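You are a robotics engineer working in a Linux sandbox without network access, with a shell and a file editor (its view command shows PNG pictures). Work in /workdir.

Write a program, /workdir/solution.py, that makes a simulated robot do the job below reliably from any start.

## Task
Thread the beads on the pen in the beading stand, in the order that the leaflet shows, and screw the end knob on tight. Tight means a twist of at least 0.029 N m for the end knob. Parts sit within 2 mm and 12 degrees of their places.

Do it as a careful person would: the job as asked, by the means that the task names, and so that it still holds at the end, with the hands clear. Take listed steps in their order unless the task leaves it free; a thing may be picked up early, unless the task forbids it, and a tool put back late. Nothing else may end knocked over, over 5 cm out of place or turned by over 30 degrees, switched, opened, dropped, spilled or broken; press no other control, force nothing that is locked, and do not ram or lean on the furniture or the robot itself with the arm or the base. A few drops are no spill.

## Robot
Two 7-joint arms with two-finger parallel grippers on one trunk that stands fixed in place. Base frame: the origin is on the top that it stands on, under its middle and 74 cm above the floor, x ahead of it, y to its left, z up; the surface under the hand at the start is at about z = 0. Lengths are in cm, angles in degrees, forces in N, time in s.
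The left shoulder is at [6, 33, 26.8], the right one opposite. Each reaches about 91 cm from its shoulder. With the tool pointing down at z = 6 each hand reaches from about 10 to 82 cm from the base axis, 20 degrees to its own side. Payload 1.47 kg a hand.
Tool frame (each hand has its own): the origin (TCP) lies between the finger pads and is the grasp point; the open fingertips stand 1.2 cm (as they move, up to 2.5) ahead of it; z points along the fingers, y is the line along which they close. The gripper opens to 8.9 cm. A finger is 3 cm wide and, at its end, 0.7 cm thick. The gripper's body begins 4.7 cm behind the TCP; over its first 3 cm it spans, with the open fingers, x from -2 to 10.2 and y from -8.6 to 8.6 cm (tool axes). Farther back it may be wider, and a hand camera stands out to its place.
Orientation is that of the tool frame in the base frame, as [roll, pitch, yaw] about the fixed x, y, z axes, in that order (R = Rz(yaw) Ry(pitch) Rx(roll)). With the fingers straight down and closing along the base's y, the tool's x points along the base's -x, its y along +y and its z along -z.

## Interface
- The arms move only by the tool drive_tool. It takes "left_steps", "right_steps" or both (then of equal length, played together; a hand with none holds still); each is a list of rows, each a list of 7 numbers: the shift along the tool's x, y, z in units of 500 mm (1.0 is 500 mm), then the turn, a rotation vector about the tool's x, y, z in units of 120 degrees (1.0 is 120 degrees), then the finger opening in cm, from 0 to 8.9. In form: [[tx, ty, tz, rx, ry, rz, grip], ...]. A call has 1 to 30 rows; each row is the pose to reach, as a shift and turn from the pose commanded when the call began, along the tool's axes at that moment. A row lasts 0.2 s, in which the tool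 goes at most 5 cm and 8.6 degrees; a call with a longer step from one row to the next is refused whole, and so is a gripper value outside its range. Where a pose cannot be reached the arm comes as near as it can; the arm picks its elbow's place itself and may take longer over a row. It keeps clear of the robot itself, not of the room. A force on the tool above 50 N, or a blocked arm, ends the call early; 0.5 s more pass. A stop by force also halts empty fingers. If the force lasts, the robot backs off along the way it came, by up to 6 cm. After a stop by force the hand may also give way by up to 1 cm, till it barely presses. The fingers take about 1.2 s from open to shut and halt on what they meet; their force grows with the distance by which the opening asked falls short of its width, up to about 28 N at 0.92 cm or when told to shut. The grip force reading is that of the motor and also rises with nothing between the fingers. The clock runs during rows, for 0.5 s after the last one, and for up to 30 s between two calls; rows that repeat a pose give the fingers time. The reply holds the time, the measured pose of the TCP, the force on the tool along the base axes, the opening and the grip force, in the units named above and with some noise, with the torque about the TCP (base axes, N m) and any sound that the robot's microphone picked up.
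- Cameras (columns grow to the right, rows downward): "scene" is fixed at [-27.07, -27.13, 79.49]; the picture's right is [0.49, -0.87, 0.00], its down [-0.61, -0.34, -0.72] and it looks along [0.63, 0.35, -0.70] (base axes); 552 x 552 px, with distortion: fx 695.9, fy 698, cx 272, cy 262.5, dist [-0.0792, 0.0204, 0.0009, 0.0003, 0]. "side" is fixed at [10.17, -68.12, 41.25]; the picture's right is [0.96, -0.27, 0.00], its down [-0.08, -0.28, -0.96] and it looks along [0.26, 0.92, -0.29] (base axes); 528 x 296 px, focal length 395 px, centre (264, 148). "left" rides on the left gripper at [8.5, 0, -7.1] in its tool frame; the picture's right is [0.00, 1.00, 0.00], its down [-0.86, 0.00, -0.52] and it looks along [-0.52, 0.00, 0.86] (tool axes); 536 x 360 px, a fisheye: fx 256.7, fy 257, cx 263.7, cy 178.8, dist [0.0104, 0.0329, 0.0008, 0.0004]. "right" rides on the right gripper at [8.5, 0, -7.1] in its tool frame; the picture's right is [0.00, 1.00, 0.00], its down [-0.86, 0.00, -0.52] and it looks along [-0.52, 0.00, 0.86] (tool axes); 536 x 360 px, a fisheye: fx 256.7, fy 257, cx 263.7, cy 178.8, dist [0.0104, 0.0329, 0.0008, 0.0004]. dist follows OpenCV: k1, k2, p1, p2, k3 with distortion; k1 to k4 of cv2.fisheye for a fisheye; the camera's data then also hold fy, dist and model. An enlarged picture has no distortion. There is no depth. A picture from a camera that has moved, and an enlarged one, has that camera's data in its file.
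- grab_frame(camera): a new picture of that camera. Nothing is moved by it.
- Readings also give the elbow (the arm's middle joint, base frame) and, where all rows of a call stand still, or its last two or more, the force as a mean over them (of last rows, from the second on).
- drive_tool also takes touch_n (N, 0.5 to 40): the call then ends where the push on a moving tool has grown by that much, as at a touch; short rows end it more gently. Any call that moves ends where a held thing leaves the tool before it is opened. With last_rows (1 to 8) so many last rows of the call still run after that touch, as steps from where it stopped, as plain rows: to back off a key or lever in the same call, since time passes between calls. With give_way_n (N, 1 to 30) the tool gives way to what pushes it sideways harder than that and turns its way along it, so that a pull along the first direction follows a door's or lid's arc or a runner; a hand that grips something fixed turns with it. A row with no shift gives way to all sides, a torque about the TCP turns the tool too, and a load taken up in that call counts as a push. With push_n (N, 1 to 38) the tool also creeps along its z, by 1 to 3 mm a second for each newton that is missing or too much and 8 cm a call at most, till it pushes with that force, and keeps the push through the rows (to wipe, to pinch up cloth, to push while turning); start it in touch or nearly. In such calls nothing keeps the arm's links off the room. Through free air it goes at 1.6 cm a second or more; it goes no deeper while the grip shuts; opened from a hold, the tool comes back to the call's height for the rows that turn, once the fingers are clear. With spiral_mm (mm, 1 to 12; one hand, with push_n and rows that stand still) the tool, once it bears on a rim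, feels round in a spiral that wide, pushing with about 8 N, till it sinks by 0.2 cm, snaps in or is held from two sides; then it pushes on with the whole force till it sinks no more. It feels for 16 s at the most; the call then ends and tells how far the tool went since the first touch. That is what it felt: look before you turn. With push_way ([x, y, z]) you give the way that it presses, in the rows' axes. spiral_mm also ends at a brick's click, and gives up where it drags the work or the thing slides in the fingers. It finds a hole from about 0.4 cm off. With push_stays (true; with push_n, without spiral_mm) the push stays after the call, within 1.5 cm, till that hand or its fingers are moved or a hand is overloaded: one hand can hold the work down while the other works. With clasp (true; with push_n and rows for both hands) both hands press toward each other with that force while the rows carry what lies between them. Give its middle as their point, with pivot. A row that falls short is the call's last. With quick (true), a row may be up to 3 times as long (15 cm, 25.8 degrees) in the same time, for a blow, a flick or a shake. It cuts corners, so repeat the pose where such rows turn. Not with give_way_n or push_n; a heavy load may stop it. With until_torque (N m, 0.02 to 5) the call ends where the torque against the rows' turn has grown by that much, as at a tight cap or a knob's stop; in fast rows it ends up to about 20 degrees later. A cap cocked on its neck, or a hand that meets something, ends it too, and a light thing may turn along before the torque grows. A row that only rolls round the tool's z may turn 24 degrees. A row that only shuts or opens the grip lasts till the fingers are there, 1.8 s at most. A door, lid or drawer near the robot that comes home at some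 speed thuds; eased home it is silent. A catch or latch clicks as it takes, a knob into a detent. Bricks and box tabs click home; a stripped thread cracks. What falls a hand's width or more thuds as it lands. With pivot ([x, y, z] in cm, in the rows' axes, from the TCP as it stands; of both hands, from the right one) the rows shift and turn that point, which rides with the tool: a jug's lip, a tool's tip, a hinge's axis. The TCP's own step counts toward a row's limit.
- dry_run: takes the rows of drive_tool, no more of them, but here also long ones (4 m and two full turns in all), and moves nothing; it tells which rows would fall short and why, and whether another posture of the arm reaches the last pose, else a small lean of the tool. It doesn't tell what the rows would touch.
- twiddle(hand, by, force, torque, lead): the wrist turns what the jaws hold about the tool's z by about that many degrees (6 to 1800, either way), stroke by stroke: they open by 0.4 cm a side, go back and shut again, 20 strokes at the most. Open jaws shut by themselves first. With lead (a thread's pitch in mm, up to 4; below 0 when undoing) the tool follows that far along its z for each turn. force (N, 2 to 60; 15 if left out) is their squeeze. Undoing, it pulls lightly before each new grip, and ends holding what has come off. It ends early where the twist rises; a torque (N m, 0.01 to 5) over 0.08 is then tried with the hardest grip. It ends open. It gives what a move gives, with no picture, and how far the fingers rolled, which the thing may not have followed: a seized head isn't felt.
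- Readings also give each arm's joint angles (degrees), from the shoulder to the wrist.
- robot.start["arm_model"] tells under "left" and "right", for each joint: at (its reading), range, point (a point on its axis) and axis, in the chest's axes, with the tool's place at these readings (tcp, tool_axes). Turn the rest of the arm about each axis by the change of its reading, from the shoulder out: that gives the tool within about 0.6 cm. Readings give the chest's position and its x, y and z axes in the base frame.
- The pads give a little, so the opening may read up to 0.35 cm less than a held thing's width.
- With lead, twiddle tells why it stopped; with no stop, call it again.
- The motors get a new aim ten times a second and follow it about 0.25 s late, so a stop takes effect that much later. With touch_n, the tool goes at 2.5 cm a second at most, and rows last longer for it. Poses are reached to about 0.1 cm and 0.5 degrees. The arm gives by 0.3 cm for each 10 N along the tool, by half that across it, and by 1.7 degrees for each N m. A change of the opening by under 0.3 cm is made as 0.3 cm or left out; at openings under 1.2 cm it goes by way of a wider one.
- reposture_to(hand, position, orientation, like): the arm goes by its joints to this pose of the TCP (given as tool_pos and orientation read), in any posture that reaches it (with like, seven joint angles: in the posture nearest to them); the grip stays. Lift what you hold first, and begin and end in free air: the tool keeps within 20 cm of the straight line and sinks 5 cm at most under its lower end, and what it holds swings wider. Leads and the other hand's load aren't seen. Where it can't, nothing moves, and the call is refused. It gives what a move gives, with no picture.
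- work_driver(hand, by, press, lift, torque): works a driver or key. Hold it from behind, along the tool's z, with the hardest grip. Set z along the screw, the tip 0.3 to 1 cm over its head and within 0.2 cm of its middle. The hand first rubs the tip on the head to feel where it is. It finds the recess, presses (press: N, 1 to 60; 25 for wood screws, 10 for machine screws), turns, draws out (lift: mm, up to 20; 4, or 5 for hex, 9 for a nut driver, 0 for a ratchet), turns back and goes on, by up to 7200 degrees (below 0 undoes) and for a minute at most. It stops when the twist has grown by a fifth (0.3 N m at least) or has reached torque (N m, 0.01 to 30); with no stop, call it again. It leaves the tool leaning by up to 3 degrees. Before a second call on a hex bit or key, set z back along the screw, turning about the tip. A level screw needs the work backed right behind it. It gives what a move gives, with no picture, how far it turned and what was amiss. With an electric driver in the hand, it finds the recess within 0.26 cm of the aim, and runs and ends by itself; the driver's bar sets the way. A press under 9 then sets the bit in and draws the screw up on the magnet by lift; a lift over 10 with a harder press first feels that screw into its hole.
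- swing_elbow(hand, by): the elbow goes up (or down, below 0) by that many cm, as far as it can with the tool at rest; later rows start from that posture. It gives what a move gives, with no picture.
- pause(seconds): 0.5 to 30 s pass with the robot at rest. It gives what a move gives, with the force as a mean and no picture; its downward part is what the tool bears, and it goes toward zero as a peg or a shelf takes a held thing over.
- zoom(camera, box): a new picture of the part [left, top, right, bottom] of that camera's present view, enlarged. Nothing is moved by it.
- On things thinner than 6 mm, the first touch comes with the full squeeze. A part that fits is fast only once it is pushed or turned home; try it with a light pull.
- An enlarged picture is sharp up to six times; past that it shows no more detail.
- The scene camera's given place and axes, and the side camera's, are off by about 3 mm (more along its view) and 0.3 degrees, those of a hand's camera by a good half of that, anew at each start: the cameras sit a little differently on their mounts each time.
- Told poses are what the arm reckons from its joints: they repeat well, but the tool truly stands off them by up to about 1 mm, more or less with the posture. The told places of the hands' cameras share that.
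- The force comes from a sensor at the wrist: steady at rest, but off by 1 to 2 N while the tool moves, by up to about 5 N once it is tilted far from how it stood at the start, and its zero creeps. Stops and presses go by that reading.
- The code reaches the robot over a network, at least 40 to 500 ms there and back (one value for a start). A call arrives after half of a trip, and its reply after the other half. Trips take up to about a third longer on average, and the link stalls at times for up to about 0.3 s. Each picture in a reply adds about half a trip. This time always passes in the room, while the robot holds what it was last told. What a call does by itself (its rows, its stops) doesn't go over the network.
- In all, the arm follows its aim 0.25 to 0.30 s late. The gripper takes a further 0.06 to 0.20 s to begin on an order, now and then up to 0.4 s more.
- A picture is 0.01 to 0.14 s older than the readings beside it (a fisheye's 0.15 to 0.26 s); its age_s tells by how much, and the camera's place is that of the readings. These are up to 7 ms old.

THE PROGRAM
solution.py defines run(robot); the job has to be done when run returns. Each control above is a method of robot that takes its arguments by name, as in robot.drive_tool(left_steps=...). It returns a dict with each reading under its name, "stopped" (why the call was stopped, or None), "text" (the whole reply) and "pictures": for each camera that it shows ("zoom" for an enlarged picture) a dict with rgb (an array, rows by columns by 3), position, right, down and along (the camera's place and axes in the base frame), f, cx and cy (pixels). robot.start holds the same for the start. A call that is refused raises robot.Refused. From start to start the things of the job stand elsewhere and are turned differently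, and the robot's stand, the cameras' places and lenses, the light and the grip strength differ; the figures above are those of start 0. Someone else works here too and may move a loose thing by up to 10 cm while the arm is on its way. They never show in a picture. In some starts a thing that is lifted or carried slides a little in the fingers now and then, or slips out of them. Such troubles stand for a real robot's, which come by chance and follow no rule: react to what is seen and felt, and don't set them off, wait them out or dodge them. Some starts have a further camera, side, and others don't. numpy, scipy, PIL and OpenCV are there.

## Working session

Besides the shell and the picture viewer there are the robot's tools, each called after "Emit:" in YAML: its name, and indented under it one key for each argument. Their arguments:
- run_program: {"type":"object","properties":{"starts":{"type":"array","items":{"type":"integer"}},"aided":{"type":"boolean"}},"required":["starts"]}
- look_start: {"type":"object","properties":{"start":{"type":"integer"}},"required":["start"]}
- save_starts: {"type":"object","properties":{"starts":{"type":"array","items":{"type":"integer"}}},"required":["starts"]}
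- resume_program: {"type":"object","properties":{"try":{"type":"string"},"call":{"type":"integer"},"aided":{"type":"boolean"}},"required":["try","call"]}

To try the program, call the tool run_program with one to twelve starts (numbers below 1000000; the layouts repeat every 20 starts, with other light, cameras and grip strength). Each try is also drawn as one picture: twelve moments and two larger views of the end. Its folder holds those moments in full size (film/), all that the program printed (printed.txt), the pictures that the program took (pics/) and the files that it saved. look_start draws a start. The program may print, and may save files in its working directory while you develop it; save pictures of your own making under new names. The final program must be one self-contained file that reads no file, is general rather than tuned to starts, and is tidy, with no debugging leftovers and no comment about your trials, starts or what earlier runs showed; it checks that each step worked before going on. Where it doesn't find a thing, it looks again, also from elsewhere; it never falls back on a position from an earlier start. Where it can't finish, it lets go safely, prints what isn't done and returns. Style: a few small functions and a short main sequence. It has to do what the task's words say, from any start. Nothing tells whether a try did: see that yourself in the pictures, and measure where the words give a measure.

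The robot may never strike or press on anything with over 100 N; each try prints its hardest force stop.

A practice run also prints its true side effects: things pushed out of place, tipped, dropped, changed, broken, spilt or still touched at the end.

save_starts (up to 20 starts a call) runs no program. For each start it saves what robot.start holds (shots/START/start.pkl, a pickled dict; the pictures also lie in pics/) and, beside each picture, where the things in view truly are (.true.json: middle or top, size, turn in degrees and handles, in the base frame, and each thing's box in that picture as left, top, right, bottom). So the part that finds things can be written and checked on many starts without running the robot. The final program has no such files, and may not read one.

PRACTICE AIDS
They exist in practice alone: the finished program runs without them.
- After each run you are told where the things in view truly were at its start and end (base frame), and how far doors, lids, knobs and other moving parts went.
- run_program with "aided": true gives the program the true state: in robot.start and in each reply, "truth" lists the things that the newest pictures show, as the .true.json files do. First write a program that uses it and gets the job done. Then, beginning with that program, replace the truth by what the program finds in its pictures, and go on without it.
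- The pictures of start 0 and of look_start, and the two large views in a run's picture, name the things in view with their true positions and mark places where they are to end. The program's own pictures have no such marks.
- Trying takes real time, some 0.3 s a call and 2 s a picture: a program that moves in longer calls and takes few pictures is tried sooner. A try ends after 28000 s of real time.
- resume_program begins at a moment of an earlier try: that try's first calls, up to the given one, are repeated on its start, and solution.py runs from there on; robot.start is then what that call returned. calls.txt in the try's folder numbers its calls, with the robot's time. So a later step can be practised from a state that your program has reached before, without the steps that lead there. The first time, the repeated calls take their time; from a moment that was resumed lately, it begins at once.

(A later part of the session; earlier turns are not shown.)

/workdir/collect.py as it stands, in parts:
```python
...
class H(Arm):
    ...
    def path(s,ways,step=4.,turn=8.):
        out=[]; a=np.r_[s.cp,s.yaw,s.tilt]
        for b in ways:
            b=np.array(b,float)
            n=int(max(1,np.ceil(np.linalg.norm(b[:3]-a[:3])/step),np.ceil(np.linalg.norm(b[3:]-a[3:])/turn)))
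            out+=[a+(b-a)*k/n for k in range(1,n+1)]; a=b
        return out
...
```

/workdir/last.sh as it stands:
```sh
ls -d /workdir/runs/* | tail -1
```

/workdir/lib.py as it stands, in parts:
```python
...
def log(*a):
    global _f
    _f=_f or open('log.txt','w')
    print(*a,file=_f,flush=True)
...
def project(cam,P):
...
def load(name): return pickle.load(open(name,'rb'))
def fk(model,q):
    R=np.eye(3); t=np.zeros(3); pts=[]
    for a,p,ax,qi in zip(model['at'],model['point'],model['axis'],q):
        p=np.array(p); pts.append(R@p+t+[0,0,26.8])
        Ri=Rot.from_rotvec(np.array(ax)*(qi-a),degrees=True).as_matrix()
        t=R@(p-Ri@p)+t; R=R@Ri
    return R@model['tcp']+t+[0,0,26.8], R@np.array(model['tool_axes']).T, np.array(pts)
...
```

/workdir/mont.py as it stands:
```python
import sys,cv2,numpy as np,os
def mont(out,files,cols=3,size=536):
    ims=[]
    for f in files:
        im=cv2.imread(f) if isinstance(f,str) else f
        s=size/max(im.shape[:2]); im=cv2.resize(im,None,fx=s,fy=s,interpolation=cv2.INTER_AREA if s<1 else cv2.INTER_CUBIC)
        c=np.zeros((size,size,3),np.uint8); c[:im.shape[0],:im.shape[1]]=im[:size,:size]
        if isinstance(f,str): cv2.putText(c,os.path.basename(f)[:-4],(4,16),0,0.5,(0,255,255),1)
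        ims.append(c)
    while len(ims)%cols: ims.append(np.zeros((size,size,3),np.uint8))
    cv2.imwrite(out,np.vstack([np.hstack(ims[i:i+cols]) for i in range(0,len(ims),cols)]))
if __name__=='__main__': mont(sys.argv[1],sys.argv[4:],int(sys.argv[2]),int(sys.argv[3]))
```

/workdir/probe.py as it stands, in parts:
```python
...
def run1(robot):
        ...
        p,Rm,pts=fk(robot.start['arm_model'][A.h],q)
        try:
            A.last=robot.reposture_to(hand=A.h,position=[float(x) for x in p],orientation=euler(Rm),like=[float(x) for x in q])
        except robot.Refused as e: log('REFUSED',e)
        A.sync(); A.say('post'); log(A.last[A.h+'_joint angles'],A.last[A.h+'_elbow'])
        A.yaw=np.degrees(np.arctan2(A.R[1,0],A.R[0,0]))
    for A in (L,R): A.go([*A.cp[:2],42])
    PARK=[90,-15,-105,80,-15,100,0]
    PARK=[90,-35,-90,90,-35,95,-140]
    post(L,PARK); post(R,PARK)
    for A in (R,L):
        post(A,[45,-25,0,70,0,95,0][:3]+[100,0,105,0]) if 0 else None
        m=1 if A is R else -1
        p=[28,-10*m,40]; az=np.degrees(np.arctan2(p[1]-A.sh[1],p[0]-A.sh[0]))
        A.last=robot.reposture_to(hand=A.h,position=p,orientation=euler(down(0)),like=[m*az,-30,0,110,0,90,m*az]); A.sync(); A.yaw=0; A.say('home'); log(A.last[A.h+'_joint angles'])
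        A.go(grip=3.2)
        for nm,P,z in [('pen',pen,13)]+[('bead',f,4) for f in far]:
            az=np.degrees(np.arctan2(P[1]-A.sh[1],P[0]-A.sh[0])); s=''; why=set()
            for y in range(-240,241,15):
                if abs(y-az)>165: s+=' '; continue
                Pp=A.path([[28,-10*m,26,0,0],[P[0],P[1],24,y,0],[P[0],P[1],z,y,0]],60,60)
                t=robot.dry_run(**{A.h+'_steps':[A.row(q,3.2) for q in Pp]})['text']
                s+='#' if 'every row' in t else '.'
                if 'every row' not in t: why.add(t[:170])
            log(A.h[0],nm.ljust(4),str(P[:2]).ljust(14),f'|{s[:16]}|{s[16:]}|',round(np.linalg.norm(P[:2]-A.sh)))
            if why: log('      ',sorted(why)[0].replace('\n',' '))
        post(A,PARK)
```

View /workdir/v/a.png

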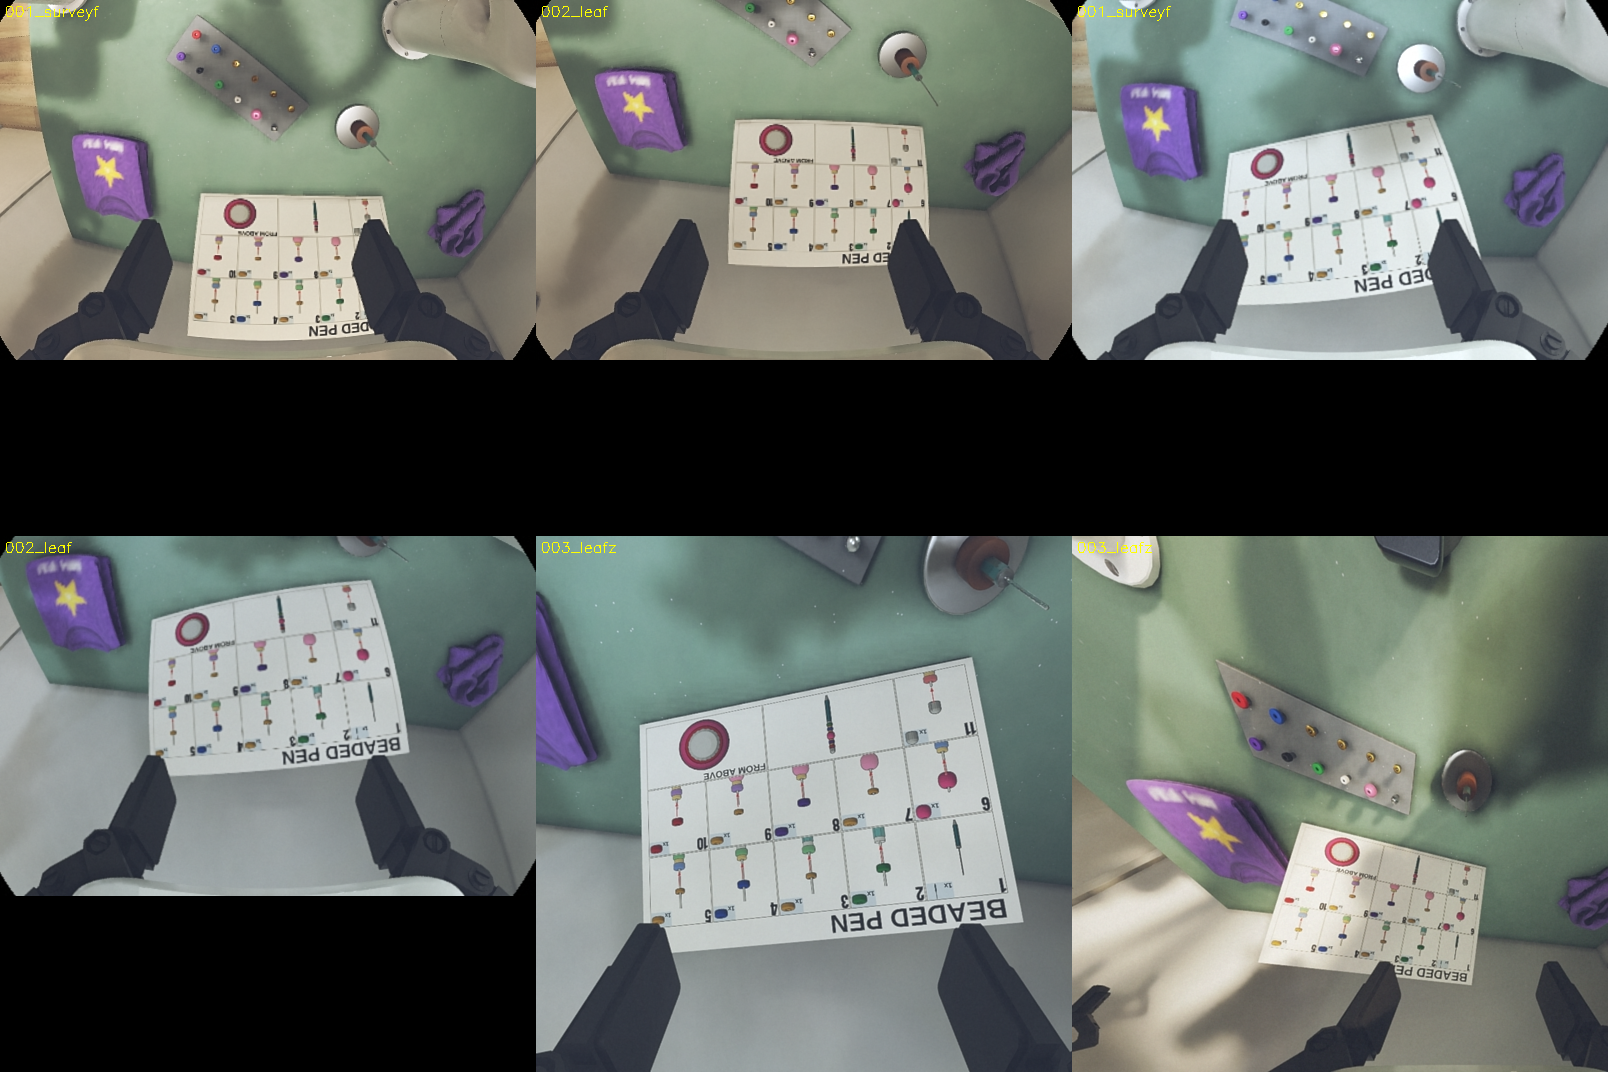

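```bash
cd /workdir && grep -E -A60 'INHAND 8 grip' runs/016_start21/log.txt | cut -c1-170 | grep -vE '^left go .* (10|24|23.5)\. *\] ->' | head -44
```

```text
INHAND 8 grip [0.1  0.03 1.39] 0 1.48  
left go [ 9.3 -8.3  6. ] -> [ 9.33 -8.34  6.03] [180.0, 0.0, -90.0] F [0.2, 0.0, -0.1] T [0.0, 0.04, 0.01] op 1.48 27.6 t 281.4  
INHAND 8 6 [0.06 0.03 1.43] 0 1.48  
INHAND 8 24 [-0.    0.07  1.45] 0 1.48  
INHAND 8 pen0 [ 0.06 -0.02  1.42] 0 1.45  
INHAND 8 pen [ 0.06 -0.02  1.32] 0 1.45  
left go [21.  22.5 23.5] -> [20.97 22.48 23.5 ] [180.0, -0.1, -90.0] F [0.0, -0.2, 0.2] T [0.04, 0.0, 0.01] op 1.45 27.8 t 288.9  
left go [15.  22.5 23.5] -> [14.96 22.48 23.51] [180.0, 0.0, -90.0] F [0.1, -0.4, -0.5] T [0.07, 0.02, 0.0] op 1.4 27.7 t 290.6  
left go [18.  22.5 21.5] -> [17.94 22.47 21.48] [180.0, 0.0, -89.9] F [-0.1, 0.0, 0.1] T [0.01, -0.01, 0.01] op 1.4 28.1 t 292.0  
INHAND 8 over [0.07 0.04 1.28] 0 1.4  
left go [18.04 22.57 19.18] -> [17.97 22.53 19.17] [180.0, 0.0, -90.0] F [-0.2, -0.2, 0.3] T [0.05, -0.02, 0.02] op 1.4 27.7 t 293.5  
left go [18.04 22.57 19.33] -> [17.96 22.55 19.33] [180.0, 0.0, -90.0] F [0.1, -0.2, 0.0] T [0.03, 0.04, 0.01] op 1.4 27.7 t 294.5  
left go [18.04 22.57 19.18] -> [17.98 22.55 19.22] [180.0, 0.0, -90.0] F [0.2, -0.1, 0.0] T [0.02, 0.05, 0.01] op 1.4 28.0 t 295.5  
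left go [18.04 22.57 19.33] -> [18.04 22.53 19.39] [180.0, -0.1, -90.0] F [0.0, -0.1, 0.0] T [0.02, 0.02, 0.01] op 1.4 27.8 t 296.5  
left go [18.04 22.57 18.03] -> [18.02 22.52 18.03] [180.0, 0.0, -90.0] F [0.2, -0.1, 0.1] T [0.01, 0.04, 0.02] op 1.4 28.2 t 298.3  
INHAND 8 on [0.02 0.02 1.23] 0 1.4  
left go [18.04 22.57 18.03] -> [18.02 22.51 18.05] [180.0, 0.0, -90.0] F [0.0, 0.0, -0.1] T [0.0, 0.01, 0.02] op 3.2 0.0 t 300.2  
left go [18.8 10.9  8. ] -> [18.86 10.88  8.02] [179.8, 0.0, -90.0] F [-0.1, -0.6, 0.0] T [0.08, 0.0, 0.02] op 3.2 0.1 t 310.7  
left go [18.9  10.9   4.85] -> [18.94 10.9   4.93] [179.9, 0.1, -90.0] F [-0.1, -0.1, 0.2] T [0.02, -0.01, 0.01] op 3.2 0.1 t 311.7  
left go [18.9  10.9   4.86] -> [18.92 10.92  4.91] [179.9, 0.0, -90.0] F [-0.4, -0.4, 0.4] T [0.06, 0.0, 0.0] op 1.27 27.8 t 313.3  
INHAND 9 grip [0.02 0.02 2.01] 0 1.27  
left go [18.9 10.9  6. ] -> [18.9  10.84  5.99] [179.9, 0.0, -90.0] F [-0.3, -0.4, 0.2] T [0.06, -0.03, 0.01] op 1.25 27.7 t 314.7  
INHAND 9 6 [-0.06 -0.    1.99] 0 1.25  
INHAND 9 24 [ 0.01 -0.03  1.75] 0 1.25  
INHAND 9 pen0 [-0.04  0.05  1.8 ] 1 1.25  
INHAND 9 pen [-0.04  0.05  1.8 ] 1 1.25  
left go [21.  22.5 23.5] -> [21.03 22.55 23.45] [179.9, 0.0, -90.0] F [-0.3, -0.4, -0.2] T [0.07, -0.04, 0.01] op 1.25 28.0 t 321.5  
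left go [15.  22.5 23.5] -> [15.06 22.55 23.45] [-180.0, 0.1, -90.0] F [-0.3, -0.4, 0.1] T [0.05, -0.04, 0.01] op 1.25 27.6 t 323.1  
left go [18.  22.5 21.5] -> [18.   22.52 21.48] [179.9, 0.0, -89.9] F [0.0, 0.0, 0.3] T [-0.01, 0.02, 0.0] op 1.25 28.5 t 324.6  
INHAND 9 over [ 0.02 -0.    1.68] 1 1.25  
left go [18.   22.52 19.88] -> [17.97 22.51 19.92] [179.9, 0.0, -90.0] F [-0.1, -0.1, 0.1] T [0.02, -0.01, 0.01] op 1.25 27.9 t 326.1  
left go [18.   22.52 18.58] -> [17.99 22.52 19.  ] [-180.0, 0.0, -90.0] F [-0.1, 0.0, 0.6] T [0.0, -0.04, 0.01] op 1.25 27.8 t 327.9 stopped in row 5 (left hand): the for
INHAND 9 on [ 0.02 -0.01  1.7 ] 0 1.25 stopped in row 5 (left hand): the force on the tool changed by as much as was asked; the commanded pose now lies on the row's line,
left go [17.99 22.52 19.  ] -> [17.99 22.52 19.  ] [-180.0, 0.0, -90.0] F [0.0, -0.2, 0.0] T [0.03, 0.01, 0.01] op 3.15 0.1 t 329.8  
```

```bash
cd /workdir && python - <<'E'
import pickle,sys
sys.path.insert(0,'/workdir')
from lib import *
from scipy.optimize import least_squares
s=pickle.load(open('/workdir/shots/0/start.pkl','rb'))
for j1,j2,tgt in [(35,-45,(22,-56,42)),(30,-45,(22,-56,44)),(30,-40,(25,-58,44)),(25,-45,(24,-58,44)),(30,-50,(20,-56,42))]:
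    def res(x):
        p,R,_=fk(s['arm_model']['right'],[j1,x[0],*x[1:],-140]); return np.r_[p-tgt,30*R[:2,2]]
    r=least_squares(res,[j2,-60,110,-40,100]); q=[j1,*r.x,-140]
    p,R,pts=fk(s['arm_model']['right'],q); print(np.round(q),p,Rot.from_matrix(R).as_euler('xyz',degrees=True),pts[3],pts[5],r.cost)
E
```

```text
[  35.  -62.  -36.  112.  -36.  120. -140.] [ 22. -56.  42.] [180.     0.   136.37] [-11.86 -49.24  44.23] [ 14.41 -55.52  66.68] 1.1017602083907182e-27
[  30.  -56.  -35.  108.  -33.  119. -140.] [ 22. -56.  44.] [180.     0.   131.38] [-11.57 -46.63  46.6 ] [ 14.49 -54.86  68.68] 1.264186882458704e-26
[  30.  -50.  -40.  104.  -32.  114. -140.] [ 25. -58.  44.] [180.     0.   127.02] [ -9.41 -45.8   48.83] [ 17.59 -56.29  68.68] 1.4799344037815097e-27
[  25.  -49.  -39.  105.  -31.  113. -140.] [ 24. -58.  44.] [180.     0.   124.03] [-10.09 -44.13  49.24] [ 16.69 -55.91  68.68] 2.4422937391671885e-28
[  30.  -63.  -34.  113.  -35.  120. -140.] [ 20. -56.  42.] [180.    0.  133.3] [-13.37 -47.59  44.09] [ 12.45 -55.11  66.68] 3.312677907753314e-27
```

```bash
cd /workdir && python - <<'E'
s=open('probe.py').read()
s=s.replace("PARK=[90,-35,-90,90,-35,95,-140]","PARK=[30,-50,-40,104,-32,114,-13]")
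a=s.index("        for nm,P,z in"); b=s.index("            az=np.degrees(np.arctan2(P[1]")
s=s[:a]+"""        pts=[(18,27.5,13),(17,28,13),(15,25,13),(15,30,13),(14,22,13)] if A is R else [(19.1,-25.2,4),(16,-25,4),(14,-28,4),(12,-22,4)]
        for nm,P,z in [('pt',np.array(p),p[2]) for p in pts]:
"""+s[b:]
s=s.replace("[P[0],P[1],z,y,0]],60,60)","[P[0],P[1],(z+24)/2,y,0],[P[0],P[1],z,y,0],[P[0],P[1],z+2,y,0],[P[0],P[1],z+5,y,0],[P[0],P[1],24,y,0]],60,60)")
open('probe.py','w').write(s)
E
cp probe.py solution.py
```

```text
(no output)
```

Emit:
run_program:
  starts: [4]
  aided: true

```text
start 4: the program ran to its end; ended at 51 s after 208 calls; force stops 0; side effects: none; picture: runs/017_start4/film.png
truly, at the start (base frame, cm): beadable pen middle [18.0, 27.5, 9.2], turned -90.0 degrees; disc bead middle [18.0, 1.7, 2.6], turned 60.0 degrees; spacer bead middle [20.3, 14.9, 2.5], turned 60.0 degrees; disc bead middle [11.9, 0.4, 2.6], turned 60.0 degrees; spacer bead middle [18.2, 11.3, 2.5], turned 60.0 degrees; glitter ball bead middle [22.2, 9.0, 3.1], turned 60.0 degrees; spacer bead middle [16.1, 7.6, 2.5], turned 60.0 degrees; disc bead middle [13.8, -5.6, 2.6], turned 60.0 degrees; spacer bead middle [14.0, 4.0, 2.5], turned 60.0 degrees; disc bead middle [9.8, -3.3, 2.6], turned 60.0 degrees; end knob middle [24.3, 12.6, 2.9], turned 60.0 degrees; beading leaflet middle [46.4, 15.6, 13.3], turned -90.0 degrees; beading stand middle [18.0, 27.5, 2.6], turned -90.0 degrees; folded purple t-shirt middle [38.0, -23.0, 3.1], turned -89.0 degrees; folded purple t-shirt middle [39.0, -22.6, 1.0], turned -91.0 degrees; barrel bead middle [20.1, 5.3, 2.9], turned 60.0 degrees
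truly, at the end (base frame, cm): beadable pen middle [18.0, 27.5, 9.2], turned -90.0 degrees; disc bead middle [18.0, 1.7, 2.6], turned 60.0 degrees; spacer bead middle [20.3, 14.9, 2.5], turned 60.0 degrees; disc bead middle [11.9, 0.4, 2.6], turned 60.0 degrees; spacer bead middle [18.2, 11.3, 2.5], turned 60.0 degrees; glitter ball bead middle [22.2, 9.0, 3.1], turned 60.0 degrees; spacer bead middle [16.1, 7.6, 2.5], turned 60.0 degrees; disc bead middle [13.8, -5.6, 2.6], turned 60.0 degrees; spacer bead middle [14.0, 4.0, 2.5], turned 60.0 degrees; disc bead middle [9.8, -3.3, 2.6], turned 60.0 degrees; end knob middle [24.3, 12.6, 2.9], turned 60.0 degrees; purple t-shirt middle [37.3, 68.9, 3.4], its own corners (two of the hem, then the upper outer ends) [[35.8, 64.5, 0.1], [35.4, 70.0, 0.1], [35.4, 78.8, 0.1], [42.5, 64.4, 0.1]], the middle of its top edge [37.5, 71.9, 5.7], 19% lying open
```

```bash
cd /workdir && cut -c1-200 $(sh last.sh)/log.txt
```

```text
left go [37.8  26.76 42.  ] -> [37.83 26.67 42.02] [-180.0, 0.1, 180.0] F [-0.3, 0.1, 0.0] T [-0.02, -0.05, -0.01] op 8.88 0.0 t 1.2  
right go [46.23 -2.25 42.  ] -> [46.26 -2.26 41.93] [-180.0, 0.0, -180.0] F [-0.5, -0.2, -0.6] T [0.03, -0.08, 0.0] op 8.88 0.0 t 2.3  
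left post -> [24.83 57.95 44.18] [179.5, -0.8, 0.1] F [0.0, -0.1, 0.0] T [0.02, -0.01, 0.0] op 8.88 0.0 t 6.0  
[26.8, -48.5, -39.6, 104.5, -30.5, 112.4, -14.9] [-9.7, 44.71, 49.18]
right post -> [ 24.86 -57.95  44.2 ] [-179.7, -0.7, 0.0] F [-0.4, 0.3, 0.4] T [-0.03, -0.06, -0.01] op 8.88 0.1 t 9.3  
[27.1, -48.5, -39.6, 104.5, -30.7, 112.5, -14.9] [-9.6, -44.7, 49.3]
right home -> [ 28.01 -10.08  40.  ] [-179.8, -0.2, -0.1] F [-0.3, 0.4, -0.1] T [-0.07, -0.03, 0.01] op 8.88 0.1 t 12.1  
[44.1, -29.2, 1.4, 115.9, 0.6, 93.0, 45.5]
right go [ 28.01 -10.08  40.  ] -> [28.01 -9.98 39.99] [-179.8, -0.2, -0.1] F [-0.3, -0.1, 0.2] T [0.01, -0.05, 0.0] op 3.19 0.1 t 14.6  
r pt   [18.  27.5]    |           #####|###...##.........| 62
       right hand would fall short: row 2, 3, 4, 5, 6, 7 (row 2: the arm would meet the other arm; short by 0.5 cm and 1.0 degrees; no clear posture reaches the last pose from h
r pt   [17 28]        |           #....|.#...............| 62
       right hand would fall short: row 2, 3, 4, 5, 6, 7 (row 2: the arm would meet the other arm; short by 0.9 cm and 1.0 degrees; no clear posture reaches the last pose from h
r pt   [15 25]        |           .....|.................| 59
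       right hand would fall short: row 2, 3, 4, 5, 6, 7 (row 2: the arm would meet the other arm; short by 0.3 cm and 0.0 degrees; no clear posture reaches the last pose from h
r pt   [15 30]        |           .....|.................| 64
       right hand would fall short: row 2, 3, 4, 5, 6, 7 (row 2: the arm would meet the other arm; short by 1.2 cm and 0.0 degrees; no clear posture reaches the last pose from h
r pt   [14 22]        |           ####.|##...............| 56
       right hand would fall short: row 2, 3, 4, 5, 6, 7 (row 2: the arm would meet the other arm; short by 0.8 cm and 1.0 degrees; no clear posture reaches the last pose from h
right post -> [ 24.9  -57.84  44.2 ] [-179.5, -0.4, 0.3] F [0.0, -0.2, 0.1] T [0.03, -0.01, 0.0] op 3.19 0.0 t 31.4  
[27.4, -48.4, -39.7, 104.3, -30.6, 112.8, -15.0] [-9.49, -44.81, 49.3]
left home -> [27.97 10.05 39.95] [180.0, -0.2, 0.1] F [0.1, -0.2, -0.5] T [0.04, 0.01, -0.02] op 8.88 0.2 t 34.2  
[43.7, -29.1, 1.8, 115.8, 0.8, 93.1, 45.4]
left go [27.97 10.05 39.95] -> [28.01 10.05 39.98] [180.0, -0.2, 0.1] F [-0.2, -0.1, -0.2] T [0.02, -0.03, 0.0] op 3.19 0.0 t 36.7  
l pt   [ 19.1 -25.2]  |.........#######|######           | 60
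       left hand would fall short: row 4, 5 (row 4: the arm would meet the robot's body; short by 1.3 cm and 42.0 degrees; another posture of the arm reaches the last pose)
l pt   [ 16 -25]      |................|######           | 59
       left hand would fall short: row 2, 3, 4, 5, 6, 7 (row 2: the arm would meet the other arm; short by 0.4 cm and 1.0 degrees; no clear posture reaches the last pose from he
l pt   [ 14 -28]      |................|......           | 62
       left hand would fall short: row 2, 3, 4, 5, 6, 7 (row 2: the arm would meet the other arm; short by 0.7 cm and 1.0 degrees; no clear posture reaches the last pose from he
l pt   [ 12 -22]      |................|......           | 55
       left hand would fall short: row 2, 3, 4, 5, 6, 7 (row 2: the arm would meet the other arm; short by 0.8 cm and 0.0 degrees; no clear posture reaches the last pose from he
left post -> [24.88 57.94 44.19] [179.2, -0.6, -0.1] F [0.1, 0.1, 0.1] T [-0.01, 0.02, -0.01] op 3.19 0.1 t 50.5  
[26.9, -48.1, -39.9, 104.2, -30.2, 112.6, -15.3] [-9.5, 44.7, 49.39]
```

```bash
cd /workdir && cat > p1.py <<'E'
from lib import *
import glob
from mont import mont
def ortho(cam,z,c,half,res):
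    n=int(2*half*res); g=(np.arange(n)+.5)/res-half
    X,Y=np.meshgrid(c[0]+g,c[1]+g,indexing='ij')
    uv=project(cam,np.c_[X.ravel(),Y.ravel(),np.full(n*n,z)]).reshape(n,n,2).astype(np.float32)
    return cv2.remap(cam['rgb'],uv,None,cv2.INTER_LINEAR)
def green(im):
    L=np.log(im.astype(np.float32)+8); return L[...,1]-(L[...,0]+L[...,2])/2
if __name__=='__main__':
    ims=[]
    for d in ['016_start21','016_start32','016_start37','016_start25']:
        c=load(glob.glob(f'runs/{d}/z/*_survey.pkl')[0])
        o=ortho(c,.8,(24,3),42,5); ims+=[o[::-1,::-1,::-1].copy()]
    for d in ['016_start21','016_start32','016_start37','016_start25']:
        c=load(glob.glob(f'runs/{d}/z/*_survey.pkl')[0])
        o=ortho(c,.8,(24,3),42,5); ims+=[cv2.cvtColor(np.clip(green(o)*500+80,0,255).astype(np.uint8)[::-1,::-1].copy(),8)]
    for d in ['016_start21','016_start32','016_start37','016_start25']:
        c=load(glob.glob(f'runs/{d}/z/*_boardz.pkl')[0])
        o=ortho(c,2.9,c['P'],14,15); ims+=[o[::-1,::-1,::-1].copy()]
    mont('v/a.png',ims,4,400)
E
python p1.py
```

```text
(no output)
```

View /workdir/v/a.png

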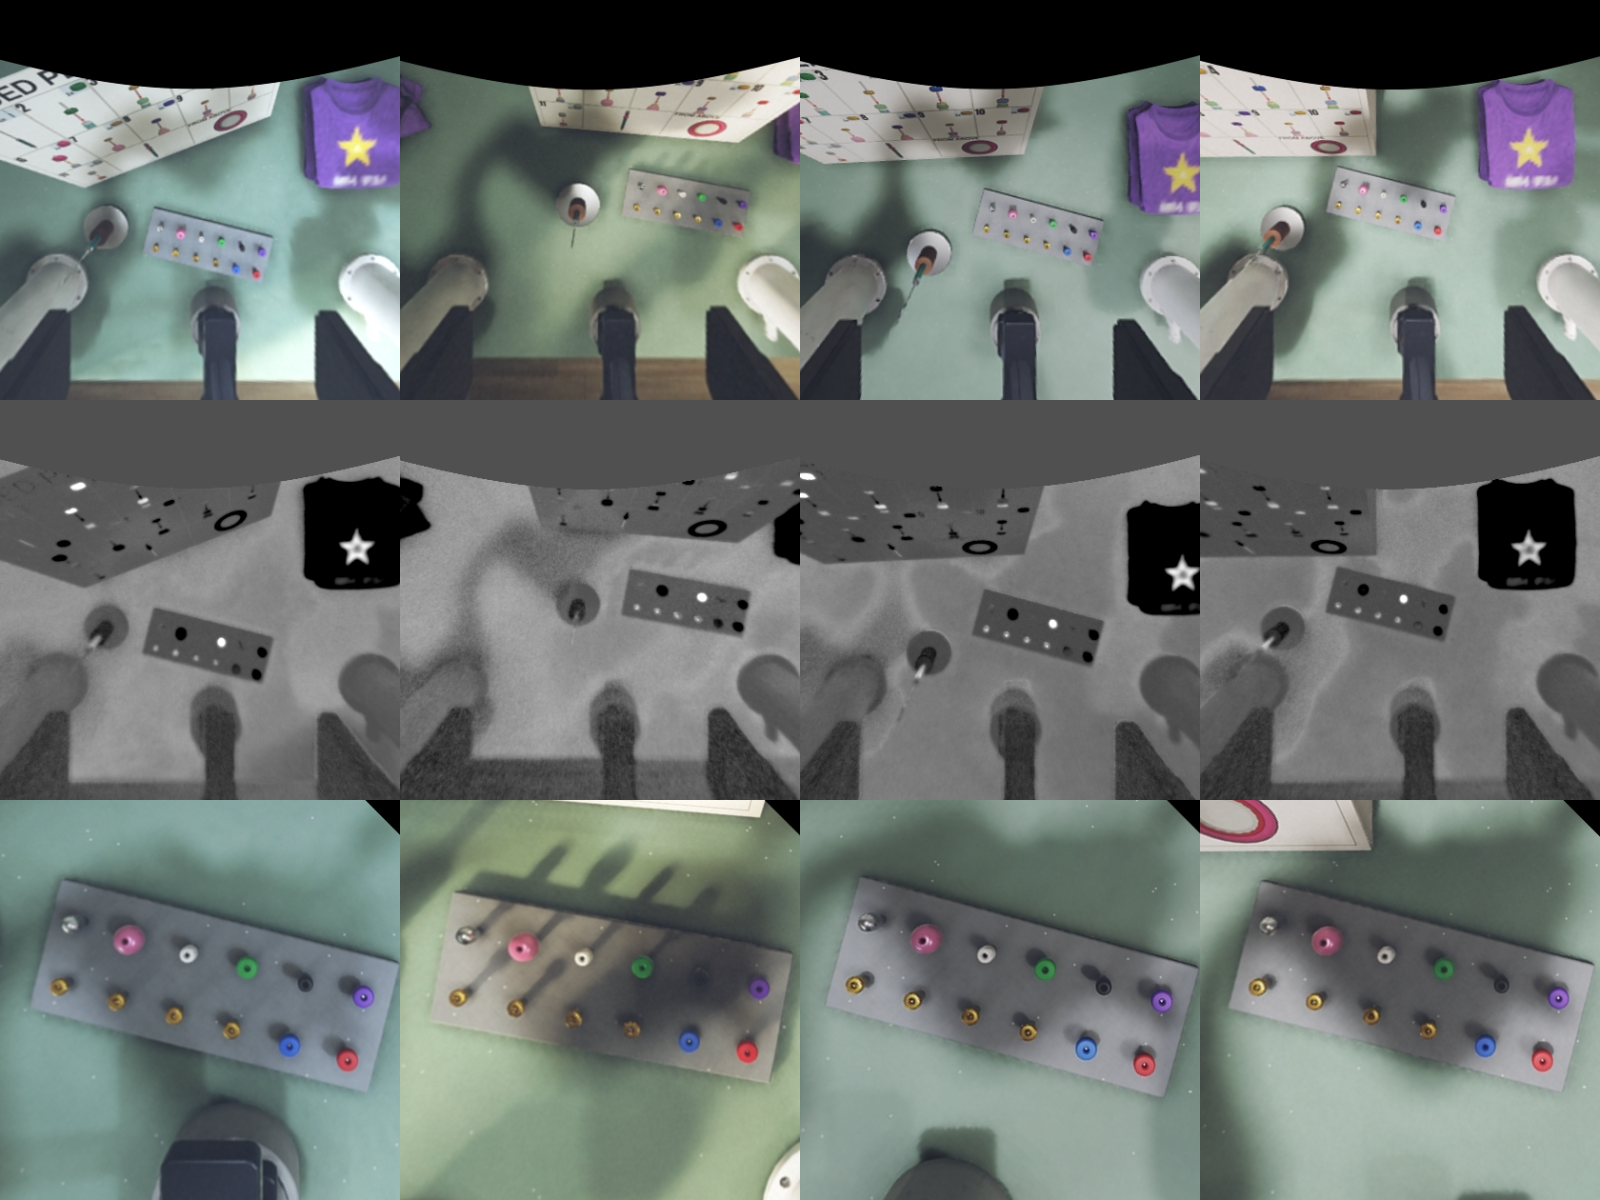

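```bash
cd /workdir && cat > p2.py <<'E'
from lib import *
import glob
from mont import mont
def plane(cam,o,U,V,hu,hv,res):
    u=np.arange(-hu,hu,1/res); v=np.arange(-hv,hv,1/res)
    P=o+u[None,:,None]*U+v[:,None,None]*V
    uv=project(cam,P.reshape(-1,3)).reshape(len(v),len(u),2).astype(np.float32)
    return cv2.remap(cam['rgb'],uv,None,cv2.INTER_LINEAR)
ims=[]
for d in ['016_start21','016_start32','016_start37','016_start25']:
    c=load(glob.glob(f'runs/{d}/z/*_leafz.pkl')[0]); T=load(glob.glob(f'runs/{d}/z/*_leaf.pkl')[0])['truth']
    lf=[t for t in T if 'leaflet' in t['name']][0]; a=np.radians(lf['yaw']); U=np.array([np.cos(a),np.sin(a),0]); n=np.array([-np.sin(a),np.cos(a),0])
    ln=np.radians(62); V=-(n*np.cos(ln)+[0,0,np.sin(ln)])
    o=np.array([*lf['centre'][:2],0])-9.55*n-15*V
    im=plane(c,o,U,V,25,18,16)[:,:,::-1].copy()
    for k in range(-20,21,5): cv2.line(im,(400+16*k,0),(400+16*k,14),(0,0,255),1)
    for k in range(-15,16,5): cv2.line(im,(0,288+16*k),(14,288+16*k),(0,0,255),1)
    ims.append(im)
cv2.imwrite('v/a.png',np.vstack([np.hstack(ims[:2]),np.hstack(ims[2:])]))
E
python p2.py
```

```text
(no output)
```

View /workdir/v/a.png

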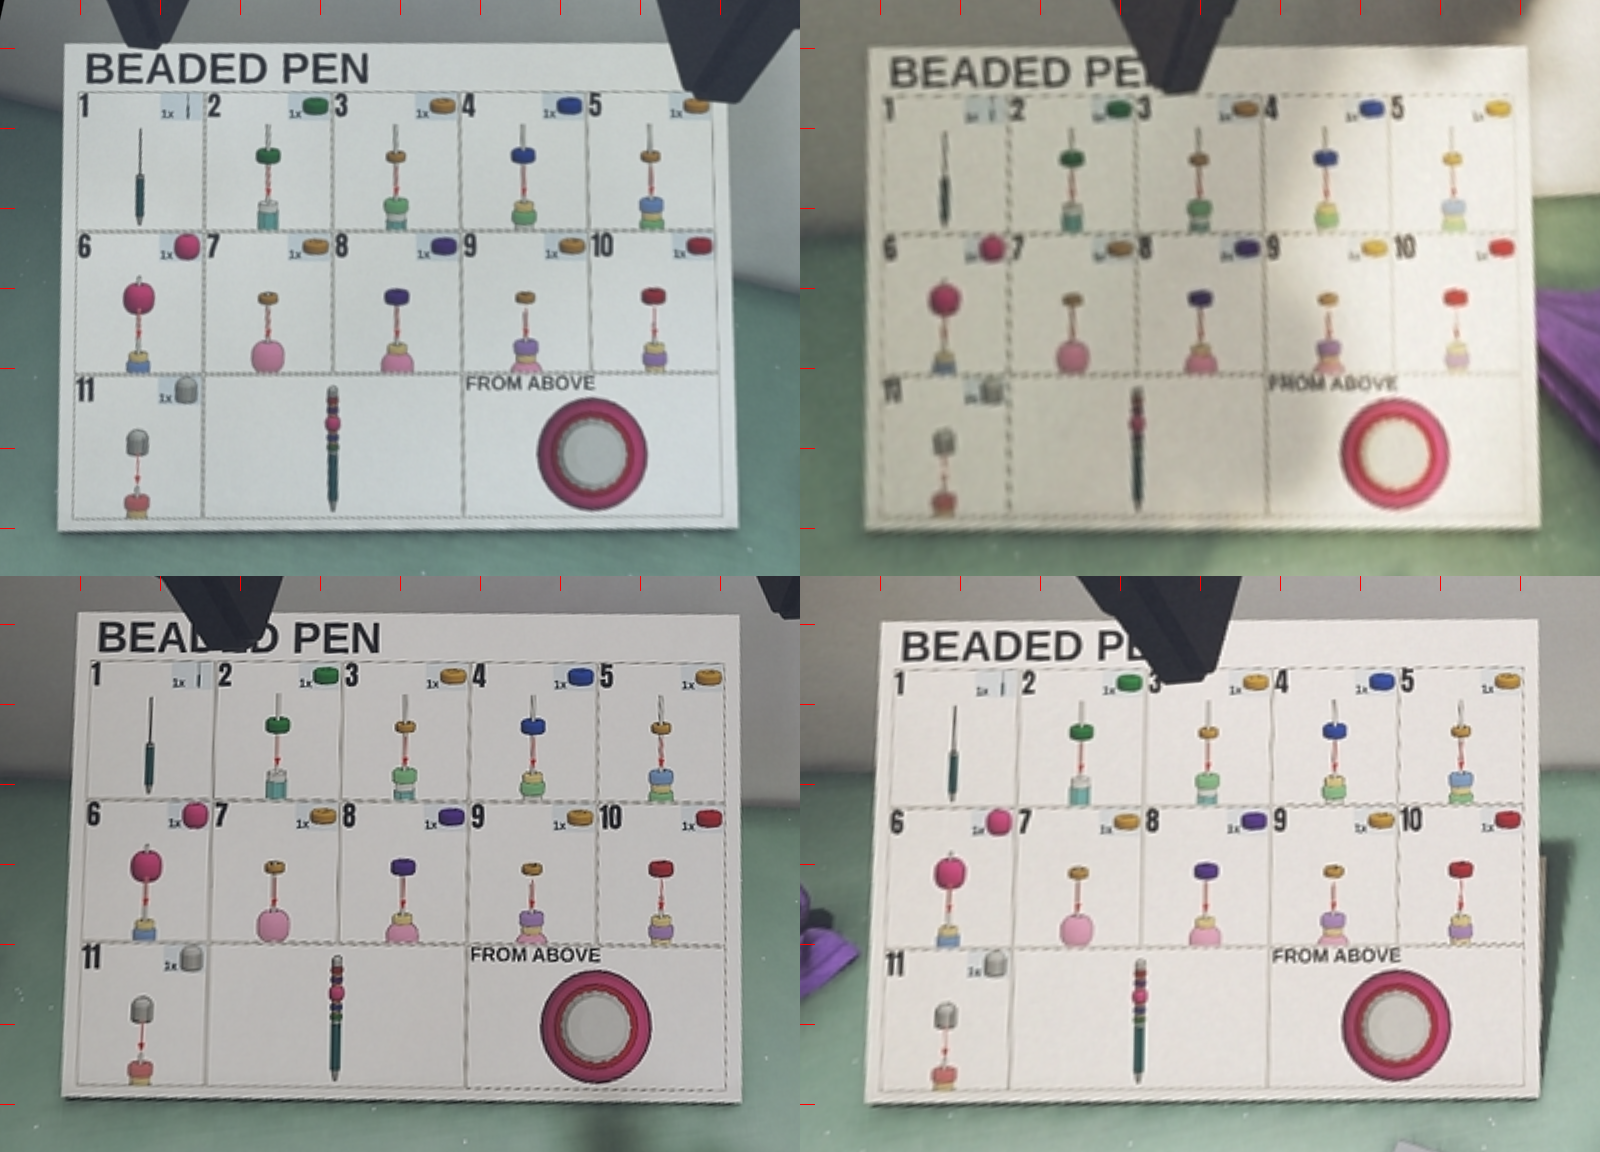

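```bash
cd /workdir && cat > vis.py <<'E'
import cv2
import numpy as np

def project(picture, points):
    axes = np.array([picture["right"], picture["down"], picture["along"]])
    seen = (np.asarray(points) - picture["position"]) @ axes.T
    if picture.get("model") == "fisheye":
        off_axis = np.hypot(seen[..., 0], seen[..., 1]) + 1e-9
        angle = np.arctan2(off_axis, seen[..., 2])
        scale = angle * np.polyval([*picture["dist"][::-1], 1], angle ** 2) / off_axis
    else:
        scale = 1 / seen[..., 2]
    focal = picture["f"], picture.get("fy", picture["f"])
    return (seen[..., :2] * scale[..., None] * focal + (picture["cx"], picture["cy"])).astype(np.float32)

def silhouette(picture, centre, profile):
    turn = np.radians(np.arange(0, 360, 3))
    surface = np.array([np.c_[r * np.cos(turn), r * np.sin(turn), np.full(len(turn), z)] for r, z in profile]).reshape(-1, 3)
    pixels = project(picture, centre + surface)
    hull = cv2.convexHull(pixels, returnPoints=False)[:, 0]
    hull = np.r_[hull, hull[0]]
    length = np.r_[0, np.cumsum(np.linalg.norm(np.diff(pixels[hull], axis=0), axis=1))]
    even = np.linspace(0, length[-1], 90, endpoint=False)
    points = np.array([np.interp(even, length, axis) for axis in surface[hull].T]).T
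    tangent = project(picture, centre + np.roll(points, 1, 0)) - project(picture, centre + np.roll(points, -1, 0))
    tangent /= np.linalg.norm(tangent, axis=1, keepdims=True)
    return points, tangent[:, ::-1] * (1, -1)

GAM=1.0; SAT=3.
def edge_score(picture, centres, profile, blur):
    image = cv2.GaussianBlur(255*(picture["rgb"].astype(np.float32)/255)**GAM, (0, 0), blur)
    points, normals = silhouette(picture, centres.mean(0), profile)
    pixels = project(picture, centres[:, None] + points)
    gx, gy = (cv2.remap(np.gradient(image, axis=a), pixels, None, cv2.INTER_LINEAR) for a in (1, 0))
    nx, ny = normals.T[:, :, None].astype(np.float32)
    across = np.linalg.norm(gx * nx + gy * ny, axis=2)
    along = np.linalg.norm(gx * ny - gy * nx, axis=2)
    return ((across - along) / (across + along + SAT)).mean(1)

def fit_shape(pictures, profile, guess, reach):
    centre, reach = np.array(guess, float), np.array(reach, float)
    for step, blur in ((0.06, 2.5), (0.02, 1.5), (0.008, 1.2)):
        axes = [np.arange(-int(r / step), int(r / step) + 1) * step for r in reach]
        centres = centre + np.stack(np.meshgrid(*axes), -1).reshape(-1, 3)
        scores = np.mean([edge_score(p, centres, profile, blur) for p in pictures], 0)
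        centre, reach = centres[scores.argmax()], np.minimum(reach, 3 * step)
    return centre, scores.max()

def sym(*half): return [(r, s * z) for r, z in half for s in (1, -1)]
DISC=sym((.75,.15),(.70,.39))
SPACER=sym((.6,.12),(.54,.25))
BALL=[(np.sqrt(1.05**2-z*z),z) for z in np.linspace(-.9,.9,13)]
KNOB=[(.62,-.7),(.65,-.6),(.65,.2),(.55,.5),(.3,.68)]
ROD=[(.12,-1.2),(.12,-.05),(.08,0)]
SH=[DISC,SPACER,DISC,SPACER,BALL,SPACER,DISC,SPACER,DISC,KNOB]
E
cat > p3.py <<'E'
from lib import load
import glob,time,sys
from vis import *
from mont import mont
np.set_printoptions(suppress=True,precision=2,linewidth=200)
def draw(c,P,prof,w=1.5):
    pts,_=silhouette(c,P,prof); S=3
    im=cv2.resize((255*(c['rgb'][:,:,::-1]/255.)**.6).astype(np.uint8),None,fx=S,fy=S,interpolation=cv2.INTER_CUBIC)
    for u,v in (project(c,P+pts)+.5)*S-.5: cv2.circle(im,(int(round(u)),int(round(v))),1,(0,0,255),-1)
    u,v=(project(c,P)*S).astype(int); r=int(w*c['f']/np.linalg.norm(P-c['position'])*S)
    return cv2.getRectSubPix(im,(2*r,2*r),(float(u),float(v)))
if __name__=='__main__':
  ims=[]
  d='runs/016_start37/z'
  for i in (0,1,4,9):
    cs=[load(f) for f in sorted(glob.glob(f'{d}/*_part{i}.pkl'))]
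    t=time.time(); P,s=fit_shape(cs,SH[i],cs[0]['P'],(.6,.6,.6)); print(i,P-cs[0]['P'],s,time.time()-t); ims.append(draw(cs[0],P,SH[i],1.25))
  for i in (0,1,4,9):
    c=load(glob.glob(f'{d}/*_hand{i}.pkl')[0]); g=c['p']+c['R']@[0,0,[1.4,1.55,0,0,.9,0,0,0,0,1.95][i]]
    P,s=fit_shape([c],SH[i],g,(.6,.6,.6)); print(i,c['R'].T@(P-g),s); ims.append(draw(c,P,SH[i],1.25))
  for i in (0,1,4,9):
    cs=[load(f) for f in sorted(glob.glob(f'{d}/*_rod{i}.pkl'))]; g=np.r_[cs[0]['P'][:2],17]
    P,s=fit_shape(cs,ROD,g,(.6,.6,.6)); print(i,cs[0]['R'].T@(P-g),s); ims.append(draw(cs[0],P,ROD,1.25))
  mont('v/a.png',ims,4,400)
E
python p3.py
```

```text
0 [-0.08  0.08  0.09] 0.518728 0.43353867530822754
1 [0.03 0.03 0.26] 0.46912885 0.3634195327758789
4 [-0.02  0.13  0.18] 0.4094027 0.376514196395874
9 [ 0.13 -0.01  0.32] 0.39396214 0.39447450637817383
0 [-0.53 -0.06  0.14] 0.5168268
1 [-0.04 -0.08 -0.36] 0.4761834
4 [ 0.13 -0.04 -0.41] 0.5279771
9 [-0.12 -0.02 -0.26] 0.45794305
0 [ 0.06 -0.06 -0.22] 0.6310445
1 [ 0.01 -0.05 -0.18] 0.6445522
4 [ 0.05 -0.05 -0.22] 0.632352
9 [ 0.06 -0.06 -0.21] 0.42516282
```

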